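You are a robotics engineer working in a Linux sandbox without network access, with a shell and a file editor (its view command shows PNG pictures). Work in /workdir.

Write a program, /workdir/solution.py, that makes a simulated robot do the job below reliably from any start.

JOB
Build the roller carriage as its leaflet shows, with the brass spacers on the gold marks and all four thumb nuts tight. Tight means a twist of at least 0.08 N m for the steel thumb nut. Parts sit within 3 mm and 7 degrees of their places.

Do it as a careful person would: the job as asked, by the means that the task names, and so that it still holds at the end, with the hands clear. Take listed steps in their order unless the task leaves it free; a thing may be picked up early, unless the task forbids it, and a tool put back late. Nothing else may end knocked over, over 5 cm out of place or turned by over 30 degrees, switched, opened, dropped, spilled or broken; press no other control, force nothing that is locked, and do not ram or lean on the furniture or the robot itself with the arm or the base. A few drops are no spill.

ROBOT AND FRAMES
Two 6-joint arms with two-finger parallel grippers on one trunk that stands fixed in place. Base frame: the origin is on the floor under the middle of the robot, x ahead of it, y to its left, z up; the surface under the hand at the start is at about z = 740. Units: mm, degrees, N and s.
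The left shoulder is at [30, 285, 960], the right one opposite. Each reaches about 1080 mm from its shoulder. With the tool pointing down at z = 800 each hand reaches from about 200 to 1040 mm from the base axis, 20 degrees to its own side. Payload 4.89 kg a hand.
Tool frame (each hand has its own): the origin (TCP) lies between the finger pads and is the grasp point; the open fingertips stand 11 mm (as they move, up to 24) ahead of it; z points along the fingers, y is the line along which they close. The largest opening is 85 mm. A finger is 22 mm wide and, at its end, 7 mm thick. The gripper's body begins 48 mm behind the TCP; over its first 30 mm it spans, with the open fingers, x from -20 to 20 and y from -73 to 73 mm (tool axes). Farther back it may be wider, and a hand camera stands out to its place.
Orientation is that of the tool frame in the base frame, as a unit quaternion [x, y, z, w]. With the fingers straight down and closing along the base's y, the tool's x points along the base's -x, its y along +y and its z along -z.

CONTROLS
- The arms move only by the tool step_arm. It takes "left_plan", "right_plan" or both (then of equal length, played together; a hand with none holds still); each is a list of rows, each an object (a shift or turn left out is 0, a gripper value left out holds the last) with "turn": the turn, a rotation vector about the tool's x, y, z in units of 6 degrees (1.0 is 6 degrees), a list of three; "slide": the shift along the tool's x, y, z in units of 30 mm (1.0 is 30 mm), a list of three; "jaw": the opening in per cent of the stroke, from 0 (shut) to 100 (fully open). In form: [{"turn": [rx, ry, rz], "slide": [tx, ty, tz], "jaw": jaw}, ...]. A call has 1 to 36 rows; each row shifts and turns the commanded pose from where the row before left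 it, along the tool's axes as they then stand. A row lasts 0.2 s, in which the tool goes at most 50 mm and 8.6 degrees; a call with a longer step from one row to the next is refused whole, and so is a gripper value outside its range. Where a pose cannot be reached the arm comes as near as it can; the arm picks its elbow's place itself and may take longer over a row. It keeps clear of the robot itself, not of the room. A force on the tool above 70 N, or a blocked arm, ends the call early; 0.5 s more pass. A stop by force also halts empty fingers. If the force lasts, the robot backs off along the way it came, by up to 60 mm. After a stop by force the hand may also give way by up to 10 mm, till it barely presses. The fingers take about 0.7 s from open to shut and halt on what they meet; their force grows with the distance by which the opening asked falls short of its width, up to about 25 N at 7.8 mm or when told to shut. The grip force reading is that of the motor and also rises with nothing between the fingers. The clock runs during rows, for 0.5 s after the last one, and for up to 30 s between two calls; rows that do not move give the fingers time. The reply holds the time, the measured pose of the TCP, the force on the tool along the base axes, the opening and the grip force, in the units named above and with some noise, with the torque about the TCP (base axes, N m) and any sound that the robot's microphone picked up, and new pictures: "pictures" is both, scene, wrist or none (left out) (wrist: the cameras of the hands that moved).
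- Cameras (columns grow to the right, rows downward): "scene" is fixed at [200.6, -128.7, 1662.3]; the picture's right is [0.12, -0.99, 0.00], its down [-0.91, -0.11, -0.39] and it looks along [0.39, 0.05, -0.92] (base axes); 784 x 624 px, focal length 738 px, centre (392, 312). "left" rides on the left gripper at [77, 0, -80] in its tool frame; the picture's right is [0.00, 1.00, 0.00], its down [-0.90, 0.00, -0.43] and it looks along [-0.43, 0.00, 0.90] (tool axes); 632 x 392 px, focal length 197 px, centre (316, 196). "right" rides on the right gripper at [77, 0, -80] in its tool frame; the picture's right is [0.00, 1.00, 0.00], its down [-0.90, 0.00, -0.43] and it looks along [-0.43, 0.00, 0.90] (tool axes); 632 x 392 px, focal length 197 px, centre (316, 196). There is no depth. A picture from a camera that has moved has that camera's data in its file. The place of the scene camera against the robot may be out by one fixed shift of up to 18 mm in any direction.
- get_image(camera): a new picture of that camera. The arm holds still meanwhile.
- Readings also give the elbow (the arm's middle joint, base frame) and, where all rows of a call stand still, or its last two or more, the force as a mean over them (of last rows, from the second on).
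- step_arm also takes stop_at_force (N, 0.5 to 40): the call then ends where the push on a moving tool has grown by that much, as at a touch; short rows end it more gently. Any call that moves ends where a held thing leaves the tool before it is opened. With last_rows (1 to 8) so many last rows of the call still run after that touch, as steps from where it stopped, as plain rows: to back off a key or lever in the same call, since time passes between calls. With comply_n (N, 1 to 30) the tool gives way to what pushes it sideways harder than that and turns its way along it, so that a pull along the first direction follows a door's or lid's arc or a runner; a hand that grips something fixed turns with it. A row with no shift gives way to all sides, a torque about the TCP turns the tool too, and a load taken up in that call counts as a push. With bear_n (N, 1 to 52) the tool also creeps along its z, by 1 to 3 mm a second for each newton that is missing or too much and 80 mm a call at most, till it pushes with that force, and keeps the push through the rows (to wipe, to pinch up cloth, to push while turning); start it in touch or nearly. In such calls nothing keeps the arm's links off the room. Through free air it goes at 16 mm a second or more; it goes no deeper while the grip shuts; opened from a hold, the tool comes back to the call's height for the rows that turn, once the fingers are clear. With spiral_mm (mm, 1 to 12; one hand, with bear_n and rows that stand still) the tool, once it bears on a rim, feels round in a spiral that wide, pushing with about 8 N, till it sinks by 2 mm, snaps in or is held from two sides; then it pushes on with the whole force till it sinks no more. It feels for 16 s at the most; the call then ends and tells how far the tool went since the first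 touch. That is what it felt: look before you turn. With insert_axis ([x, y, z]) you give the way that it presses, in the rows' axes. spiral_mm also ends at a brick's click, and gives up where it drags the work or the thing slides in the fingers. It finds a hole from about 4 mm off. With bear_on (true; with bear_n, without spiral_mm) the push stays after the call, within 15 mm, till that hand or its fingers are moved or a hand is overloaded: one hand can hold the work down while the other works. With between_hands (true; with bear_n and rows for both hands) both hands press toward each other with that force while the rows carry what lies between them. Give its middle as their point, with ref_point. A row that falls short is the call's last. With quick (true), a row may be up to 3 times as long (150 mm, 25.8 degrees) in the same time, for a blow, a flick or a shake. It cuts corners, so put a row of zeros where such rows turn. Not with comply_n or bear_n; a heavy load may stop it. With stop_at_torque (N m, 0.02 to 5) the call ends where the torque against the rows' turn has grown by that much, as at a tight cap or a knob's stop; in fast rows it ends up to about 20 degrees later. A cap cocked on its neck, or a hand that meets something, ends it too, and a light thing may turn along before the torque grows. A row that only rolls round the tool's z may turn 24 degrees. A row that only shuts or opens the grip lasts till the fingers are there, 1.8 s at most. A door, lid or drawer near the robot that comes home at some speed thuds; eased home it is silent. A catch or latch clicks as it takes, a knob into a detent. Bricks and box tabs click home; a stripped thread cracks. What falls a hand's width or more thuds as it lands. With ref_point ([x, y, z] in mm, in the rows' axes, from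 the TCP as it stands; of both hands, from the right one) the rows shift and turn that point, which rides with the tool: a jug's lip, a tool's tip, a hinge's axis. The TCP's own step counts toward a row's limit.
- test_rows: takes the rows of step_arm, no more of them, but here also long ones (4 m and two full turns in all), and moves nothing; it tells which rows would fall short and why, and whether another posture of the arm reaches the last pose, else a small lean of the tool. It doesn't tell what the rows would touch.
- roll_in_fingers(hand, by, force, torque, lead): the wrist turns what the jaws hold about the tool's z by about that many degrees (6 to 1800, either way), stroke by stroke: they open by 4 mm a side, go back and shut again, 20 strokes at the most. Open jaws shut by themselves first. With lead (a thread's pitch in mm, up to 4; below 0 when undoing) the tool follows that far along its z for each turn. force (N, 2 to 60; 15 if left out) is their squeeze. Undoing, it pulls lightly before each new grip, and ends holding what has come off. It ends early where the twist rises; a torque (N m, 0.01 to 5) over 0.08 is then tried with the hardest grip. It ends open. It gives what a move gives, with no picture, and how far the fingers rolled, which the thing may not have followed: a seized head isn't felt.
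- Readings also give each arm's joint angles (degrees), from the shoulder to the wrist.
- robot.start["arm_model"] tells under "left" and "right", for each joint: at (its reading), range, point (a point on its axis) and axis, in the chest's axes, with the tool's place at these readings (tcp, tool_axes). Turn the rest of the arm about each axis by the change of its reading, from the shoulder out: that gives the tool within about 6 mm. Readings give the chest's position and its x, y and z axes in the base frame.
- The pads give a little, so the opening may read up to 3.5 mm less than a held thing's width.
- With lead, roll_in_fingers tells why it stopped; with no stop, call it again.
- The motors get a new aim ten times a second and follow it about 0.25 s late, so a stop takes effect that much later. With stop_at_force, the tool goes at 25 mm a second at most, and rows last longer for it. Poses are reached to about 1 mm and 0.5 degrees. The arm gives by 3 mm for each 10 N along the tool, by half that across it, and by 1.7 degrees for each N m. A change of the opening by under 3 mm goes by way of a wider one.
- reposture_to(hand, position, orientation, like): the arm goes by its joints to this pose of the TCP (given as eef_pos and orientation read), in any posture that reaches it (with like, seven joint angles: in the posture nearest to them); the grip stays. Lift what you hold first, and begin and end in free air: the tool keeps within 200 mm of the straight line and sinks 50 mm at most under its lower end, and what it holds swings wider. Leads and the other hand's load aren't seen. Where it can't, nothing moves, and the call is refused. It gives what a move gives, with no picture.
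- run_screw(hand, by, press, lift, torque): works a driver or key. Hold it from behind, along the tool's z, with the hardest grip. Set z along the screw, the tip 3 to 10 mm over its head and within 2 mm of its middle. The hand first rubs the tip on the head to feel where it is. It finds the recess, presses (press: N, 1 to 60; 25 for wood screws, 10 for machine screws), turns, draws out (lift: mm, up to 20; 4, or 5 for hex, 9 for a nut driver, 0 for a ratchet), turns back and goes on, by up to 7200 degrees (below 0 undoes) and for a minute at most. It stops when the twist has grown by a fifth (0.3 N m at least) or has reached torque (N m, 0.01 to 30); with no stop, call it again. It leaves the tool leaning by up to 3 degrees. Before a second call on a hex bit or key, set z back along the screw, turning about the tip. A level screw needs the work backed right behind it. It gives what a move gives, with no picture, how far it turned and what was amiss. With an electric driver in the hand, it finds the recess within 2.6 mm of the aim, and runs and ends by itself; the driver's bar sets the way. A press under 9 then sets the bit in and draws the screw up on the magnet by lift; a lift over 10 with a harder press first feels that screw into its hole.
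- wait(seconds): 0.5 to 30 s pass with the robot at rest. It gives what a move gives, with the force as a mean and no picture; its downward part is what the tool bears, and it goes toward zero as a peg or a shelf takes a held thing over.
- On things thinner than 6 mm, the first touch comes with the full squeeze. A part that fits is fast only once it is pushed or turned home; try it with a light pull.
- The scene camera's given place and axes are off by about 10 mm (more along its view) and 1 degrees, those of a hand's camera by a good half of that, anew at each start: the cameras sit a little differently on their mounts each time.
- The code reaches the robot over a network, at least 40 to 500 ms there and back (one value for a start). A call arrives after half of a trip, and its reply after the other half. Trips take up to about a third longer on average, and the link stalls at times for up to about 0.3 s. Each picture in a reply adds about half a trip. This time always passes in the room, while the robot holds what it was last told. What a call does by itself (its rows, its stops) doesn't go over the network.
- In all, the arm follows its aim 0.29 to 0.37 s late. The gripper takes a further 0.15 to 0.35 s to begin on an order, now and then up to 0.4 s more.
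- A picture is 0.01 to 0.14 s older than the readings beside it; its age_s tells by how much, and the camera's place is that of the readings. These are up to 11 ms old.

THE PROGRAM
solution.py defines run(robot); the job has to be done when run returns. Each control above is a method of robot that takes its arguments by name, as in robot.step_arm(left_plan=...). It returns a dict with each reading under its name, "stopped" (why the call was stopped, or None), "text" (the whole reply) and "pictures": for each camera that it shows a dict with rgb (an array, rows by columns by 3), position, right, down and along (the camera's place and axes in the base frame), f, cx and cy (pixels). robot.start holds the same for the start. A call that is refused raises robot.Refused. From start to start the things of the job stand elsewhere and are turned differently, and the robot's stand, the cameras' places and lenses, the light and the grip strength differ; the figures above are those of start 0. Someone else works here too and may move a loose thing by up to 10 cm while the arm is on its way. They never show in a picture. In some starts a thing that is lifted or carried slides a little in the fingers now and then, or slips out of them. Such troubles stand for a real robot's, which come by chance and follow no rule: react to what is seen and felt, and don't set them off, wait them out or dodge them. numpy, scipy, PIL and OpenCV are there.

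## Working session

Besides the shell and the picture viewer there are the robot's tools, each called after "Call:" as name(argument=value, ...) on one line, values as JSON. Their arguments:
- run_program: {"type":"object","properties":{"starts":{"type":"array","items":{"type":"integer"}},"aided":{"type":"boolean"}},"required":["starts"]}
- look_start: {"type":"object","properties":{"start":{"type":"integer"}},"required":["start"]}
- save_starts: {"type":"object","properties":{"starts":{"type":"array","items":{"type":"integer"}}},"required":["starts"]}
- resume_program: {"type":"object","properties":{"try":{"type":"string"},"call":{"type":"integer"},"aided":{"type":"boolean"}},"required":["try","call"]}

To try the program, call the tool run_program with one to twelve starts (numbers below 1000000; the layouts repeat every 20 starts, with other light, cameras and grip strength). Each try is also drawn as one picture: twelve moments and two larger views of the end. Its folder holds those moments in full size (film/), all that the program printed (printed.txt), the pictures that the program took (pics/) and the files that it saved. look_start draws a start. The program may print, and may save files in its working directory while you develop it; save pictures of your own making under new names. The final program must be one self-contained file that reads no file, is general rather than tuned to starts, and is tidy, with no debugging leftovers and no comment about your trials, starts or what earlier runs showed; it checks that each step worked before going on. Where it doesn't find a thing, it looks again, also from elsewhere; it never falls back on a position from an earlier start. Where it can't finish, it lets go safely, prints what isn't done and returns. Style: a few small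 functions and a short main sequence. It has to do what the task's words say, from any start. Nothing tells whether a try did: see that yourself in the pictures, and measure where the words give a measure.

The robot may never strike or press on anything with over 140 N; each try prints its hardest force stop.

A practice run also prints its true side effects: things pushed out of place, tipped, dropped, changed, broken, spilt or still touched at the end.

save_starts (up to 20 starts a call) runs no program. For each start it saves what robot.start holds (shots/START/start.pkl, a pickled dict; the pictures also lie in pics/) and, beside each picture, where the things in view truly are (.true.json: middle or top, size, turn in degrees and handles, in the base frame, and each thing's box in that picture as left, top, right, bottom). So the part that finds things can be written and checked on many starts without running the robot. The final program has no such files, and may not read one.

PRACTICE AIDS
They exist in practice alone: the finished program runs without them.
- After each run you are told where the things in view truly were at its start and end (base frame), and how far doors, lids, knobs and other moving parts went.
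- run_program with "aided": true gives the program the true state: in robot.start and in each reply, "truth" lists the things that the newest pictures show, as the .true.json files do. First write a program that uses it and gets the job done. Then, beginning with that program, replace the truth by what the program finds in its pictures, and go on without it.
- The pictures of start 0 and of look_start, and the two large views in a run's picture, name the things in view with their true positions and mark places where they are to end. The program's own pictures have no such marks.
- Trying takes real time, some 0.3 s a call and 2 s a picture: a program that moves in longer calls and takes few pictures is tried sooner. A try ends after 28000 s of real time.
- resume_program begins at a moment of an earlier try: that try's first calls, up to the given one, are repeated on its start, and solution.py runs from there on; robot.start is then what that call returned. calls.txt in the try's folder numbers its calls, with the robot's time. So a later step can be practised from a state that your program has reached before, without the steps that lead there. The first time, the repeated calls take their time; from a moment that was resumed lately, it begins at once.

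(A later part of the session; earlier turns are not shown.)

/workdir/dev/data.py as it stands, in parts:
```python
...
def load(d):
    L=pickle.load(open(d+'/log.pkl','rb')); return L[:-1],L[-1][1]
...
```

Call:
run_program(starts=[260,261,262,263,264,265,266,267,268,269])

```text
start 260: the program ran to its end; ended at 1009 s after 549 calls; force stops 0; side effects: none; picture: runs/046_start260/film.png
truly, at the start (base frame, mm): black carriage plate middle [487.0, 5.0, 770.0], turned 64.0 degrees; round spacer middle [577.0, -165.0, 746.0], turned -1.0 degrees; white guide roller middle [401.0, -81.0, 746.0], turned 119.0 degrees; round spacer middle [429.0, -122.0, 746.0], turned -29.0 degrees; white guide roller middle [493.0, 203.0, 746.0], turned 46.0 degrees; brass spacer middle [660.0, -130.0, 746.0], turned -65.0 degrees; white guide roller middle [448.0, -169.0, 746.0], turned -48.0 degrees; brass spacer middle [682.0, -76.0, 746.0], turned -21.0 degrees; white guide roller middle [731.0, -139.0, 746.0], turned 89.0 degrees; orange bridge bar middle [542.0, -99.0, 744.0], turned 141.0 degrees; orange bridge bar middle [633.0, -266.0, 744.0], turned -22.0 degrees; steel thumb nut middle [759.0, -48.0, 747.0], turned -65.0 degrees; steel thumb nut middle [609.0, 37.0, 747.0], turned -168.0 degrees; steel thumb nut middle [565.0, 74.0, 747.0], turned -83.0 degrees; steel thumb nut middle [512.0, -206.0, 747.0], turned -30.0 degrees; roller carriage leaflet middle [780.0, 191.0, 873.0], turned -41.0 degrees
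truly, at the end (base frame, mm): black carriage plate middle [487.0, 5.0, 770.0], turned 65.0 degrees; round spacer middle [436.0, -9.0, 756.0], turned 123.0 degrees; white guide roller middle [537.0, 18.0, 768.0], turned 143.0 degrees; round spacer middle [508.0, -43.0, 756.0], turned -96.0 degrees; white guide roller middle [436.0, -9.0, 768.0], turned 140.0 degrees; brass spacer middle [537.0, 18.0, 756.0], turned 3.0 degrees; white guide roller middle [465.0, 53.0, 768.0], turned -13.0 degrees; brass spacer middle [465.0, 53.0, 756.0], turned 5.0 degrees; white guide roller middle [508.0, -43.0, 768.0], turned 47.0 degrees; orange bridge bar middle [501.0, 35.0, 778.0], turned 65.0 degrees; orange bridge bar middle [472.0, -26.0, 778.0], turned -115.0 degrees; steel thumb nut middle [436.0, -9.0, 790.0], turned 56.0 degrees; steel thumb nut middle [465.0, 52.0, 790.0], turned -143.0 degrees; steel thumb nut middle [537.0, 18.0, 790.0], turned -58.0 degrees; steel thumb nut middle [508.0, -43.0, 790.0], turned -83.0 degrees
truly, parts that move: flat spares box right front ear turns from 90 (shut) to 0 (open) degrees: -0 at the start, -0 to -0 on the way, -0 at the end; flat spares box inner wall turns from 90 (shut) to 0 (open) degrees: 0 at the start, 0 to 0 on the way, 0 at the end; door lever turns from 0 (shut) to 40 (open) degrees: -0 at the start, -0 to -0 on the way, -0 at the end; flat spares box left front ear turns from 90 (shut) to 0 (open) degrees: -0 at the start, -0 to -0 on the way, -0 at the end
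Trying again: the part has slipped out of the fingers.

start 261: the program ran to its end; ended at 985 s after 533 calls; force stops 0; side effects: none; picture: runs/046_start261/film.png
truly, at the start (base frame, mm): black carriage plate middle [610.0, 7.0, 770.0], turned -60.0 degrees; round spacer middle [520.0, -185.0, 746.0], turned -1.0 degrees; white guide roller middle [410.0, -164.0, 746.0], turned 90.0 degrees; round spacer middle [451.0, 83.0, 746.0], turned -25.0 degrees; white guide roller middle [310.0, -46.0, 746.0], turned 16.0 degrees; brass spacer middle [502.0, 57.0, 746.0], turned 93.0 degrees; white guide roller middle [579.0, -277.0, 746.0], turned -74.0 degrees; brass spacer middle [677.0, -105.0, 746.0], turned 164.0 degrees; white guide roller middle [518.0, -80.0, 746.0], turned -117.0 degrees; orange bridge bar middle [363.0, 35.0, 744.0], turned -133.0 degrees; orange bridge bar middle [728.0, -113.0, 744.0], turned 138.0 degrees; steel thumb nut middle [281.0, -1.0, 747.0], turned -110.0 degrees; steel thumb nut middle [532.0, 127.0, 747.0], turned 119.0 degrees; steel thumb nut middle [550.0, -144.0, 747.0], turned 121.0 degrees; steel thumb nut middle [788.0, -158.0, 747.0], turned 61.0 degrees; roller carriage leaflet middle [787.0, 177.0, 873.0], turned -29.0 degrees
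truly, at the end (base frame, mm): black carriage plate middle [608.0, 7.0, 770.0], turned -60.0 degrees; round spacer middle [625.0, 56.0, 756.0], turned -21.0 degrees; white guide roller middle [556.0, 16.0, 768.0], turned -130.0 degrees; round spacer middle [557.0, 16.0, 756.0], turned 45.0 degrees; white guide roller middle [625.0, 56.0, 768.0], turned -24.0 degrees; brass spacer middle [660.0, -2.0, 756.0], turned 60.0 degrees; white guide roller middle [591.0, -43.0, 768.0], turned -154.0 degrees; brass spacer middle [591.0, -43.0, 756.0], turned 121.0 degrees; white guide roller middle [660.0, -2.0, 768.0], turned -127.0 degrees; orange bridge bar middle [625.0, -22.0, 778.0], turned 120.0 degrees; orange bridge bar middle [591.0, 36.0, 778.0], turned 120.0 degrees; steel thumb nut middle [591.0, -43.0, 790.0], turned 132.0 degrees; steel thumb nut middle [660.0, -2.0, 790.0], turned 100.0 degrees; steel thumb nut middle [556.0, 16.0, 790.0], turned -149.0 degrees; steel thumb nut middle [625.0, 56.0, 790.0], turned 61.0 degrees
truly, parts that move: flat spares box inner wall turns from 90 (shut) to 0 (open) degrees: 0 at the start, 0 to 0 on the way, 0 at the end; door lever turns from 0 (shut) to 40 (open) degrees: -0 at the start, -0 to -0 on the way, -0 at the end; flat spares box left front ear turns from 90 (shut) to 0 (open) degrees: -0 at the start, -0 to -0 on the way, -0 at the end
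Trying again: the round spacer isn't as it was seen before.

start 262: the program ran to its end; ended at 1125 s after 568 calls; force stops 0; side effects: none; picture: runs/046_start262/film.png
truly, at the start (base frame, mm): black carriage plate middle [630.0, 73.0, 770.0], turned -142.0 degrees; round spacer middle [517.0, -57.0, 746.0], turned 43.0 degrees; white guide roller middle [721.0, 129.0, 746.0], turned 125.0 degrees; round spacer middle [494.0, 89.0, 746.0], turned -109.0 degrees; white guide roller middle [659.0, -120.0, 746.0], turned -84.0 degrees; brass spacer middle [711.0, -35.0, 746.0], turned 125.0 degrees; white guide roller middle [537.0, -106.0, 746.0], turned 54.0 degrees; brass spacer middle [752.0, -156.0, 746.0], turned 46.0 degrees; white guide roller middle [823.0, -76.0, 746.0], turned -39.0 degrees; orange bridge bar middle [558.0, 145.0, 744.0], turned 132.0 degrees; orange bridge bar middle [774.0, 34.0, 744.0], turned -180.0 degrees; steel thumb nut middle [494.0, 169.0, 747.0], turned -114.0 degrees; steel thumb nut middle [740.0, 205.0, 747.0], turned -17.0 degrees; steel thumb nut middle [538.0, -25.0, 747.0], turned -5.0 degrees; steel thumb nut middle [685.0, 167.0, 747.0], turned 66.0 degrees; flat spares box inner wall middle [826.0, -190.0, 741.0], turned to 0.0 degrees (shut 90.0, open 0.0)
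truly, at the end (base frame, mm): black carriage plate middle [629.0, 75.0, 770.0], turned -143.0 degrees; white guide roller middle [626.0, 23.0, 768.0], turned 33.0 degrees; white guide roller middle [632.0, 128.0, 768.0], turned -76.0 degrees; white guide roller middle [680.0, 64.0, 768.0], turned 61.0 degrees; white guide roller middle [578.0, 87.0, 768.0], turned 98.0 degrees; orange bridge bar middle [603.0, 55.0, 778.0], turned -143.0 degrees; orange bridge bar middle [657.0, 96.0, 778.0], turned -143.0 degrees; steel thumb nut middle [626.0, 23.0, 790.0], turned 144.0 degrees; steel thumb nut middle [578.0, 87.0, 790.0], turned -138.0 degrees; steel thumb nut middle [633.0, 128.0, 790.0], turned -6.0 degrees; steel thumb nut middle [681.0, 64.0, 790.0], turned 44.0 degrees
truly, parts that move: flat spares box inner wall turns from 90 (shut) to 0 (open) degrees: 0 at the start, 0 to 0 on the way, 0 at the end

start 263: the program ran to its end; ended at 1149 s after 549 calls; force stops 0; side effects: none; picture: runs/046_start263/film.png
truly, at the start (base frame, mm): black carriage plate middle [564.0, 65.0, 770.0], turned -53.0 degrees; round spacer middle [488.0, 304.0, 746.0], turned -146.0 degrees; white guide roller middle [310.0, 39.0, 746.0], turned 135.0 degrees; round spacer middle [490.0, -51.0, 746.0], turned 38.0 degrees; white guide roller middle [451.0, 130.0, 746.0], turned 142.0 degrees; brass spacer middle [642.0, 154.0, 746.0], turned -4.0 degrees; white guide roller middle [618.0, -106.0, 746.0], turned 110.0 degrees; brass spacer middle [635.0, -15.0, 746.0], turned -120.0 degrees; white guide roller middle [703.0, 85.0, 746.0], turned -101.0 degrees; orange bridge bar middle [426.0, -1.0, 744.0], turned -56.0 degrees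; orange bridge bar middle [498.0, -141.0, 744.0], turned -60.0 degrees; steel thumb nut middle [348.0, 66.0, 747.0], turned -20.0 degrees; steel thumb nut middle [521.0, 231.0, 747.0], turned -110.0 degrees; steel thumb nut middle [674.0, -45.0, 747.0], turned -7.0 degrees; steel thumb nut middle [542.0, -198.0, 747.0], turned 168.0 degrees; roller carriage leaflet middle [763.0, 261.0, 873.0], turned -44.0 degrees
truly, at the end (base frame, mm): black carriage plate middle [560.0, 63.0, 770.0], turned -52.0 degrees; round spacer middle [571.0, 115.0, 756.0], turned -167.0 degrees; white guide roller middle [550.0, 12.0, 768.0], turned 23.0 degrees; round spacer middle [508.0, 65.0, 756.0], turned 106.0 degrees; white guide roller middle [613.0, 61.0, 768.0], turned 130.0 degrees; brass spacer middle [613.0, 61.0, 756.0], turned 8.0 degrees; white guide roller middle [508.0, 65.0, 768.0], turned -153.0 degrees; brass spacer middle [550.0, 12.0, 756.0], turned -172.0 degrees; white guide roller middle [571.0, 115.0, 768.0], turned -102.0 degrees; orange bridge bar middle [582.0, 36.0, 778.0], turned -52.0 degrees; orange bridge bar middle [540.0, 90.0, 778.0], turned -52.0 degrees; steel thumb nut middle [613.0, 61.0, 790.0], turned -41.0 degrees; steel thumb nut middle [571.0, 115.0, 790.0], turned -121.0 degrees; steel thumb nut middle [550.0, 12.0, 790.0], turned -93.0 degrees; steel thumb nut middle [508.0, 65.0, 790.0], turned -97.0 degrees
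truly, parts that move: flat spares box inner wall turns from 90 (shut) to 0 (open) degrees: 0 at the start, 0 to 0 on the way, 0 at the end; flat spares box right front ear turns from 90 (shut) to 0 (open) degrees: -0 at the start, -0 to -0 on the way, -0 at the end
Trying again: the round spacer isn't as it was seen before.

start 264: the program ran to its end; ended at 1018 s after 535 calls; force stops 0; side effects: none; picture: runs/046_start264/film.png
truly, at the start (base frame, mm): black carriage plate middle [690.0, -38.0, 770.0], turned 146.0 degrees; round spacer middle [487.0, 61.0, 746.0], turned 60.0 degrees; white guide roller middle [535.0, -127.0, 746.0], turned -14.0 degrees; round spacer middle [720.0, -184.0, 746.0], turned -67.0 degrees; white guide roller middle [393.0, 39.0, 746.0], turned -92.0 degrees; brass spacer middle [666.0, -259.0, 746.0], turned -151.0 degrees; white guide roller middle [616.0, -213.0, 746.0], turned -140.0 degrees; brass spacer middle [428.0, -67.0, 746.0], turned 44.0 degrees; white guide roller middle [596.0, 66.0, 746.0], turned 68.0 degrees; orange bridge bar middle [478.0, 137.0, 744.0], turned 161.0 degrees; orange bridge bar middle [893.0, -117.0, 744.0], turned 134.0 degrees; steel thumb nut middle [468.0, -6.0, 747.0], turned 9.0 degrees; steel thumb nut middle [583.0, 240.0, 747.0], turned 110.0 degrees; steel thumb nut middle [625.0, 122.0, 747.0], turned -102.0 degrees; steel thumb nut middle [513.0, 21.0, 747.0], turned 13.0 degrees; flat spares box right front ear middle [725.0, -364.0, 741.0], turned to -0.0 degrees (shut 90.0, open 0.0)
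truly, at the end (base frame, mm): black carriage plate middle [689.0, -38.0, 770.0], turned 146.0 degrees; round spacer middle [695.0, -90.0, 756.0], turned -14.0 degrees; white guide roller middle [684.0, 14.0, 768.0], turned 11.0 degrees; round spacer middle [740.0, -25.0, 756.0], turned -32.0 degrees; white guide roller middle [695.0, -90.0, 768.0], turned -176.0 degrees; brass spacer middle [684.0, 14.0, 756.0], turned -34.0 degrees; white guide roller middle [639.0, -52.0, 768.0], turned -14.0 degrees; brass spacer middle [639.0, -52.0, 756.0], turned 145.0 degrees; white guide roller middle [740.0, -24.0, 768.0], turned 84.0 degrees; orange bridge bar middle [661.0, -19.0, 778.0], turned 145.0 degrees; orange bridge bar middle [717.0, -58.0, 778.0], turned 146.0 degrees; steel thumb nut middle [639.0, -52.0, 790.0], turned 105.0 degrees; steel thumb nut middle [684.0, 14.0, 790.0], turned 115.0 degrees; steel thumb nut middle [695.0, -90.0, 790.0], turned -176.0 degrees; steel thumb nut middle [740.0, -24.0, 790.0], turned 18.0 degrees
truly, parts that move: flat spares box right front ear turns from 90 (shut) to 0 (open) degrees: -0 at the start, -0 to -0 on the way, -0 at the end; flat spares box left front ear turns from 90 (shut) to 0 (open) degrees: -0 at the start, -0 to -0 on the way, -0 at the end; flat spares box inner wall turns from 90 (shut) to 0 (open) degrees: 0 at the start, 0 to 0 on the way, 0 at the end

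start 265: the program ran to its end; ended at 1030 s after 534 calls; force stops 0; side effects: none; picture: runs/046_start265/film.png
truly, at the start (base frame, mm): black carriage plate middle [755.0, -6.0, 770.0], turned 80.0 degrees; round spacer middle [478.0, 10.0, 746.0], turned 33.0 degrees; white guide roller middle [584.0, 86.0, 746.0], turned 78.0 degrees; round spacer middle [389.0, -16.0, 746.0], turned 25.0 degrees; white guide roller middle [487.0, 108.0, 746.0], turned -130.0 degrees; brass spacer middle [622.0, -242.0, 746.0], turned 84.0 degrees; white guide roller middle [556.0, -54.0, 746.0], turned -142.0 degrees; brass spacer middle [541.0, 30.0, 746.0], turned 108.0 degrees; white guide roller middle [676.0, -107.0, 746.0], turned 162.0 degrees; orange bridge bar middle [555.0, -141.0, 744.0], turned 27.0 degrees; orange bridge bar middle [723.0, -211.0, 744.0], turned -72.0 degrees; steel thumb nut middle [631.0, 207.0, 747.0], turned 93.0 degrees; steel thumb nut middle [615.0, 292.0, 747.0], turned 17.0 degrees; steel thumb nut middle [707.0, 122.0, 747.0], turned -74.0 degrees; steel thumb nut middle [911.0, -143.0, 747.0], turned -109.0 degrees; flat spares box right front ear middle [795.0, -364.0, 741.0], turned to -0.0 degrees (shut 90.0, open 0.0)
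truly, at the end (base frame, mm): black carriage plate middle [755.0, -6.0, 770.0], turned 80.0 degrees; white guide roller middle [721.0, 35.0, 768.0], turned 119.0 degrees; white guide roller middle [788.0, -46.0, 768.0], turned 171.0 degrees; white guide roller middle [800.0, 21.0, 768.0], turned 178.0 degrees; white guide roller middle [709.0, -32.0, 768.0], turned 33.0 degrees; orange bridge bar middle [748.0, -39.0, 778.0], turned -100.0 degrees; orange bridge bar middle [761.0, 28.0, 778.0], turned -100.0 degrees; steel thumb nut middle [709.0, -32.0, 790.0], turned -57.0 degrees; steel thumb nut middle [721.0, 35.0, 790.0], turned 125.0 degrees; steel thumb nut middle [800.0, 21.0, 790.0], turned -124.0 degrees; steel thumb nut middle [788.0, -46.0, 790.0], turned -139.0 degrees
truly, parts that move: flat spares box right front ear turns from 90 (shut) to 0 (open) degrees: -0 at the start, -0 to -0 on the way, -0 at the end; flat spares box inner wall turns from 90 (shut) to 0 (open) degrees: 0 at the start, 0 to 0 on the way, 0 at the end; flat spares box left front ear turns from 90 (shut) to 0 (open) degrees: -0 at the start, -0 to -0 on the way, -0 at the end

start 266: the program ran to its end; ended at 1101 s after 562 calls; force stops 0; side effects: none; picture: runs/046_start266/film.png
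truly, at the start (base frame, mm): black carriage plate middle [632.0, -19.0, 770.0], turned -27.0 degrees; round spacer middle [362.0, 90.0, 746.0], turned 77.0 degrees; white guide roller middle [493.0, 43.0, 746.0], turned 106.0 degrees; round spacer middle [551.0, -94.0, 746.0], turned 20.0 degrees; white guide roller middle [473.0, 136.0, 746.0], turned 48.0 degrees; brass spacer middle [595.0, -228.0, 746.0], turned -98.0 degrees; white guide roller middle [645.0, -269.0, 746.0], turned 166.0 degrees; brass spacer middle [575.0, 91.0, 746.0], turned -40.0 degrees; white guide roller middle [700.0, -182.0, 746.0], turned 138.0 degrees; orange bridge bar middle [317.0, -46.0, 744.0], turned -126.0 degrees; orange bridge bar middle [489.0, -215.0, 744.0], turned -163.0 degrees; steel thumb nut middle [836.0, -117.0, 747.0], turned -118.0 degrees; steel thumb nut middle [387.0, -139.0, 747.0], turned -16.0 degrees; steel thumb nut middle [535.0, -172.0, 747.0], turned -35.0 degrees; steel thumb nut middle [489.0, -120.0, 747.0], turned 160.0 degrees; flat spares box right front ear middle [689.0, -399.0, 741.0], turned to -0.0 degrees (shut 90.0, open 0.0)
truly, at the end (base frame, mm): black carriage plate middle [631.0, -20.0, 770.0], turned -28.0 degrees; round spacer middle [620.0, 31.0, 756.0], turned 77.0 degrees; white guide roller middle [583.0, -39.0, 768.0], turned -153.0 degrees; round spacer middle [583.0, -39.0, 756.0], turned 141.0 degrees; white guide roller middle [680.0, -1.0, 768.0], turned 60.0 degrees; brass spacer middle [642.0, -71.0, 756.0], turned -88.0 degrees; white guide roller middle [642.0, -71.0, 768.0], turned 167.0 degrees; brass spacer middle [680.0, -1.0, 756.0], turned -28.0 degrees; white guide roller middle [620.0, 31.0, 768.0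], turned 179.0 degrees; orange bridge bar middle [662.0, -36.0, 778.0], turned 152.0 degrees; orange bridge bar middle [602.0, -4.0, 778.0], turned 152.0 degrees; steel thumb nut middle [620.0, 31.0, 790.0], turned -76.0 degrees; steel thumb nut middle [582.0, -39.0, 790.0], turned 145.0 degrees; steel thumb nut middle [680.0, -1.0, 790.0], turned -5.0 degrees; steel thumb nut middle [642.0, -71.0, 790.0], turned 103.0 degrees
truly, parts that move: flat spares box right front ear turns from 90 (shut) to 0 (open) degrees: -0 at the start, -0 to -0 on the way, -0 at the end; flat spares box inner wall turns from 90 (shut) to 0 (open) degrees: 0 at the start, 0 to 0 on the way, 0 at the end; door lever turns from 0 (shut) to 40 (open) degrees: -0 at the start, -0 to -0 on the way, -0 at the end
Trying again: the part has slipped out of the fingers.

start 267: the program ran to its end; ended at 1024 s after 520 calls; force stops 0; side effects: none; picture: runs/046_start267/film.png
truly, at the start (base frame, mm): black carriage plate middle [628.0, 17.0, 770.0], turned -35.0 degrees; round spacer middle [582.0, 210.0, 746.0], turned 82.0 degrees; white guide roller middle [519.0, -80.0, 746.0], turned -76.0 degrees; round spacer middle [487.0, -119.0, 746.0], turned -146.0 degrees; white guide roller middle [377.0, -83.0, 746.0], turned -44.0 degrees; brass spacer middle [467.0, -59.0, 746.0], turned 129.0 degrees; white guide roller middle [532.0, -147.0, 746.0], turned -48.0 degrees; brass spacer middle [808.0, -194.0, 746.0], turned 19.0 degrees; white guide roller middle [742.0, -68.0, 746.0], turned -14.0 degrees; orange bridge bar middle [405.0, 18.0, 744.0], turned 98.0 degrees; orange bridge bar middle [700.0, -284.0, 744.0], turned -63.0 degrees; steel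 thumb nut middle [738.0, -150.0, 747.0], turned -113.0 degrees; steel thumb nut middle [537.0, 130.0, 747.0], turned -52.0 degrees; steel thumb nut middle [797.0, -20.0, 747.0], turned -124.0 degrees; steel thumb nut middle [677.0, 158.0, 747.0], turned 89.0 degrees; roller carriage leaflet middle [873.0, 164.0, 873.0], turned -42.0 degrees
truly, at the end (base frame, mm): black carriage plate middle [628.0, 17.0, 770.0], turned -35.0 degrees; round spacer middle [577.0, 3.0, 756.0], turned 177.0 degrees; white guide roller middle [577.0, 3.0, 768.0], turned 27.0 degrees; round spacer middle [623.0, 69.0, 756.0], turned -131.0 degrees; white guide roller middle [679.0, 30.0, 768.0], turned -40.0 degrees; brass spacer middle [633.0, -36.0, 756.0], turned 26.0 degrees; white guide roller middle [633.0, -36.0, 768.0], turned -112.0 degrees; brass spacer middle [679.0, 30.0, 756.0], turned 85.0 degrees; white guide roller middle [623.0, 69.0, 768.0], turned 11.0 degrees; orange bridge bar middle [600.0, 36.0, 778.0], turned 145.0 degrees; orange bridge bar middle [656.0, -3.0, 778.0], turned -35.0 degrees; steel thumb nut middle [623.0, 69.0, 790.0], turned -77.0 degrees; steel thumb nut middle [679.0, 30.0, 790.0], turned -46.0 degrees; steel thumb nut middle [633.0, -36.0, 790.0], turned 172.0 degrees; steel thumb nut middle [577.0, 3.0, 790.0], turned -165.0 degrees
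truly, parts that move: flat spares box inner wall turns from 90 (shut) to 0 (open) degrees: 0 at the start, 0 to 0 on the way, 0 at the end; flat spares box left front ear turns from 90 (shut) to 0 (open) degrees: -0 at the start, -0 to -0 on the way, -0 at the end

start 268: the program ran to its end; ended at 1124 s after 550 calls; force stops 0; side effects: none; picture: runs/046_start268/film.png
truly, at the start (base frame, mm): black carriage plate middle [565.0, 145.0, 770.0], turned 43.0 degrees; round spacer middle [712.0, 123.0, 746.0], turned -40.0 degrees; white guide roller middle [396.0, 222.0, 746.0], turned 167.0 degrees; round spacer middle [700.0, 168.0, 746.0], turned 163.0 degrees; white guide roller middle [617.0, 306.0, 746.0], turned -28.0 degrees; brass spacer middle [526.0, 369.0, 746.0], turned 85.0 degrees; white guide roller middle [827.0, 129.0, 746.0], turned 106.0 degrees; brass spacer middle [582.0, 393.0, 746.0], turned -164.0 degrees; white guide roller middle [651.0, 259.0, 746.0], turned -35.0 degrees; orange bridge bar middle [390.0, 92.0, 744.0], turned 11.0 degrees; orange bridge bar middle [572.0, -3.0, 744.0], turned -54.0 degrees; steel thumb nut middle [702.0, 31.0, 747.0], turned -153.0 degrees; steel thumb nut middle [547.0, 293.0, 747.0], turned -127.0 degrees; steel thumb nut middle [458.0, 248.0, 747.0], turned 63.0 degrees; steel thumb nut middle [611.0, -114.0, 747.0], turned -13.0 degrees; flat spares box inner wall middle [756.0, -119.0, 741.0], turned to 0.0 degrees (shut 90.0, open 0.0)
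truly, at the end (base frame, mm): black carriage plate middle [565.0, 147.0, 770.0], turned 44.0 degrees; white guide roller middle [513.0, 152.0, 768.0], turned -120.0 degrees; white guide roller middle [568.0, 95.0, 768.0], turned -65.0 degrees; white guide roller middle [562.0, 200.0, 768.0], turned 170.0 degrees; white guide roller middle [617.0, 142.0, 768.0], turned -61.0 degrees; orange bridge bar middle [589.0, 171.0, 778.0], turned 44.0 degrees; orange bridge bar middle [540.0, 124.0, 778.0], turned 44.0 degrees; steel thumb nut middle [512.0, 153.0, 790.0], turned -60.0 degrees; steel thumb nut middle [568.0, 95.0, 790.0], turned 126.0 degrees; steel thumb nut middle [562.0, 200.0, 790.0], turned 47.0 degrees; steel thumb nut middle [617.0, 142.0, 790.0], turned -1.0 degrees
truly, parts that move: flat spares box inner wall turns from 90 (shut) to 0 (open) degrees: 0 at the start, 0 to 0 on the way, 0 at the end; flat spares box right front ear turns from 90 (shut) to 0 (open) degrees: -0 at the start, -0 to -0 on the way, -0 at the end

start 269: the program ran to its end; ended at 969 s after 519 calls; force stops 0; side effects: none; picture: runs/046_start269/film.png
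truly, at the start (base frame, mm): black carriage plate middle [670.0, -39.0, 770.0], turned -8.0 degrees; round spacer middle [554.0, -83.0, 746.0], turned 68.0 degrees; white guide roller middle [430.0, -138.0, 746.0], turned 45.0 degrees; round spacer middle [517.0, -51.0, 746.0], turned 171.0 degrees; white guide roller middle [555.0, 42.0, 746.0], turned 163.0 degrees; brass spacer middle [582.0, -199.0, 746.0], turned -170.0 degrees; white guide roller middle [523.0, -183.0, 746.0], turned -161.0 degrees; brass spacer middle [593.0, -128.0, 746.0], turned 31.0 degrees; white guide roller middle [484.0, 64.0, 746.0], turned -44.0 degrees; orange bridge bar middle [513.0, 168.0, 744.0], turned -90.0 degrees; orange bridge bar middle [671.0, -268.0, 744.0], turned -15.0 degrees; steel thumb nut middle [588.0, 85.0, 747.0], turned 113.0 degrees; steel thumb nut middle [429.0, 118.0, 747.0], turned 6.0 degrees; steel thumb nut middle [834.0, -66.0, 747.0], turned 121.0 degrees; steel thumb nut middle [693.0, -178.0, 747.0], turned 64.0 degrees; flat spares box inner wall middle [756.0, -261.0, 741.0], turned to 0.0 degrees (shut 90.0, open 0.0)
truly, at the end (base frame, mm): black carriage plate middle [668.0, -37.0, 770.0], turned -8.0 degrees; round spacer middle [640.0, 7.0, 756.0], turned 121.0 degrees; white guide roller middle [708.0, -2.0, 768.0], turned -3.0 degrees; round spacer middle [629.0, -72.0, 756.0], turned 35.0 degrees; white guide roller middle [629.0, -72.0, 768.0], turned 25.0 degrees; brass spacer middle [707.0, -3.0, 756.0], turned 171.0 degrees; white guide roller middle [640.0, 7.0, 768.0], turned -107.0 degrees; brass spacer middle [696.0, -81.0, 756.0], turned 52.0 degrees; white guide roller middle [696.0, -82.0, 768.0], turned -102.0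 degrees; orange bridge bar middle [634.0, -33.0, 778.0], turned -8.0 degrees; orange bridge bar middle [701.0, -42.0, 778.0], turned -8.0 degrees; steel thumb nut middle [708.0, -3.0, 790.0], turned 66.0 degrees; steel thumb nut middle [629.0, -72.0, 790.0], turned -149.0 degrees; steel thumb nut middle [640.0, 7.0, 790.0], turned -175.0 degrees; steel thumb nut middle [696.0, -82.0, 790.0], turned 39.0 degrees
truly, parts that move: flat spares box inner wall turns from 90 (shut) to 0 (open) degrees: 0 at the start, 0 to 0 on the way, 0 at the end
```

```bash
cd /workdir && cat > dev/gold_check.py <<'EOF'
import json,glob,numpy as np,cv2,sys
plates={262:(630,73),265:(755,-6),268:(565,145)}
rows=[]
for s,xy in plates.items():
    tiles=[]
    for f in sorted(glob.glob(f'runs/046_start{s}/pics/*_right.json')+glob.glob(f'runs/046_start{s}/pics/*_left.json')):
        if 'true' in f: continue
        j=json.load(open(f))
        try: p=np.array(j['position']); R=np.array([j['right'],j['down'],j['along']])
        except KeyError: print(j.keys()); sys.exit()
        c=R@(np.array([*xy,752.])-p)
        if c[2]<30 or np.linalg.norm(c)>200: continue
        tiles.append(f)
    pick=[tiles[int(k*len(tiles))] for k in (0.18,0.26,0.34,0.42)]
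    ims=[]
    for f in pick:
        im=cv2.imread(f.replace('.json','.png'))[60:392,116:516].copy()
        cv2.putText(im,f'{s} '+f.split('/')[-1][:3],(5,20),0,0.6,(0,255,255),2); ims.append(im)
    rows.append(np.hstack(ims))
cv2.imwrite('v/gold46.png',np.vstack(rows))
EOF
python3 dev/gold_check.py; cmp solution.py dev/final_v5.py && echo clean; grep -n "open(\|pickle\|import " solution.py; for s in 260 261 262 263 264 265 266 267 268 269; do echo "$s: $(tr '\n' '|' < runs/046_start$s/printed.txt)"; done
```

```text
clean
7:from contextlib import suppress
8:from dataclasses import dataclass, replace
10:import cv2
11:import numpy as np
12:from scipy import ndimage
13:from scipy.linalg import eigvalsh
14:from scipy.optimize import least_squares
15:from scipy.spatial.transform import Rotation
260: Trying again: the part has slipped out of the fingers.|
261: Trying again: the round spacer isn't as it was seen before.|
262: 
263: Trying again: the round spacer isn't as it was seen before.|
264: 
265: 
266: Trying again: the part has slipped out of the fingers.|
267: 
268: 
269: 
```

View /workdir/v/gold46.png

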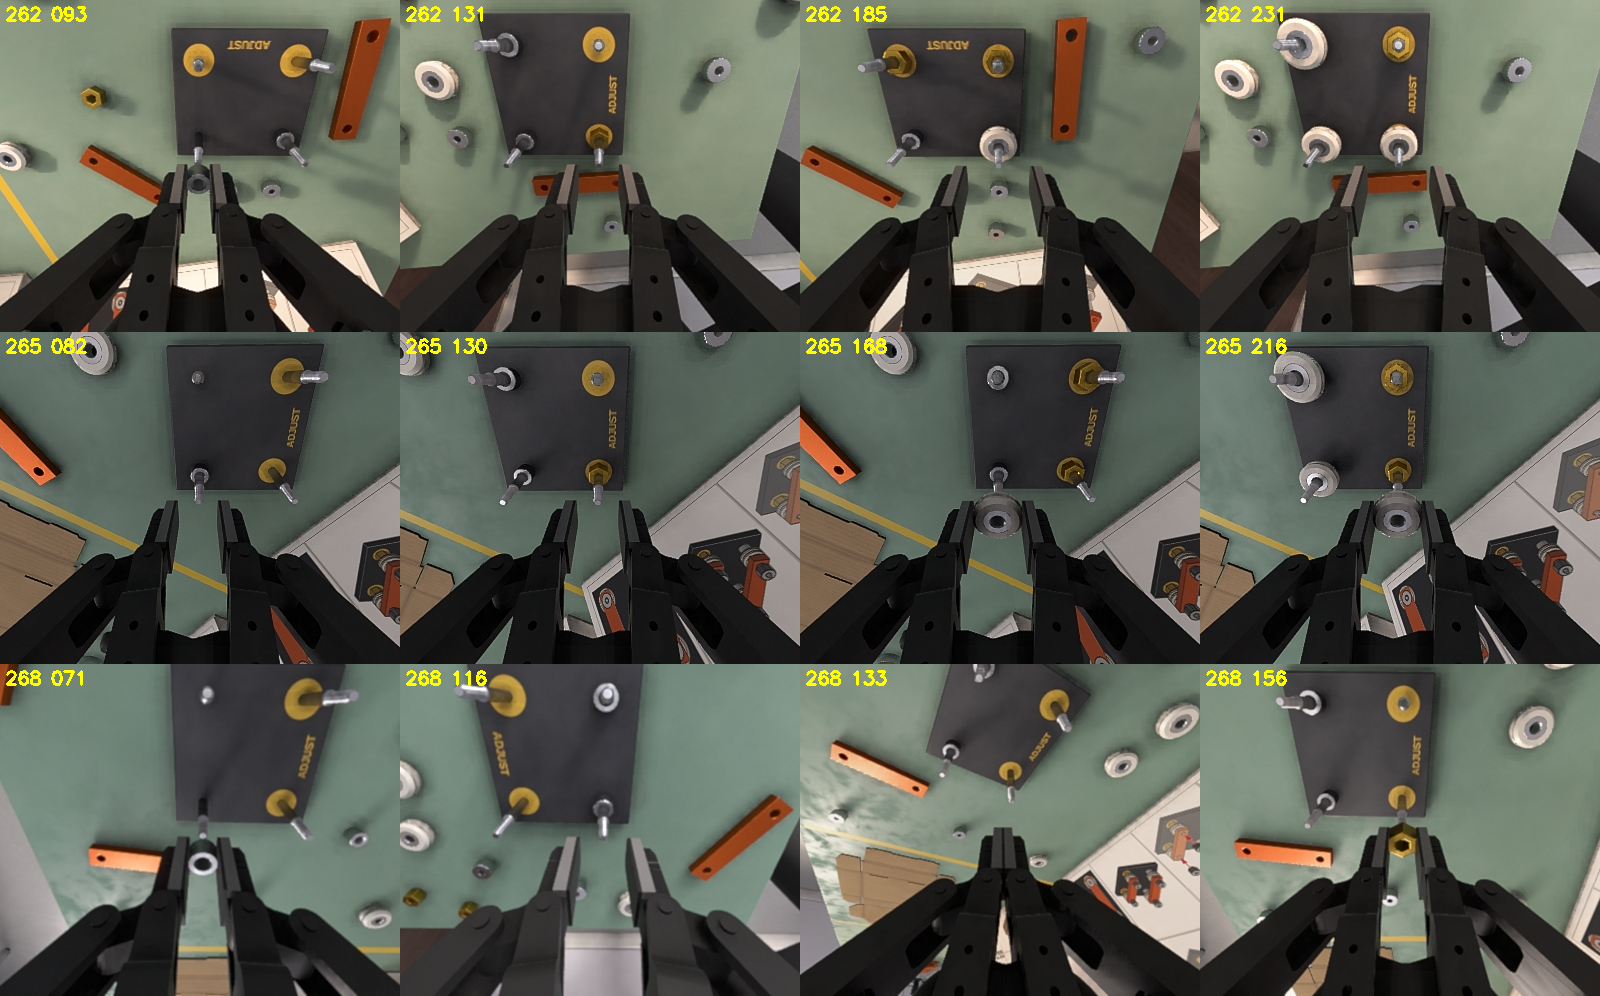

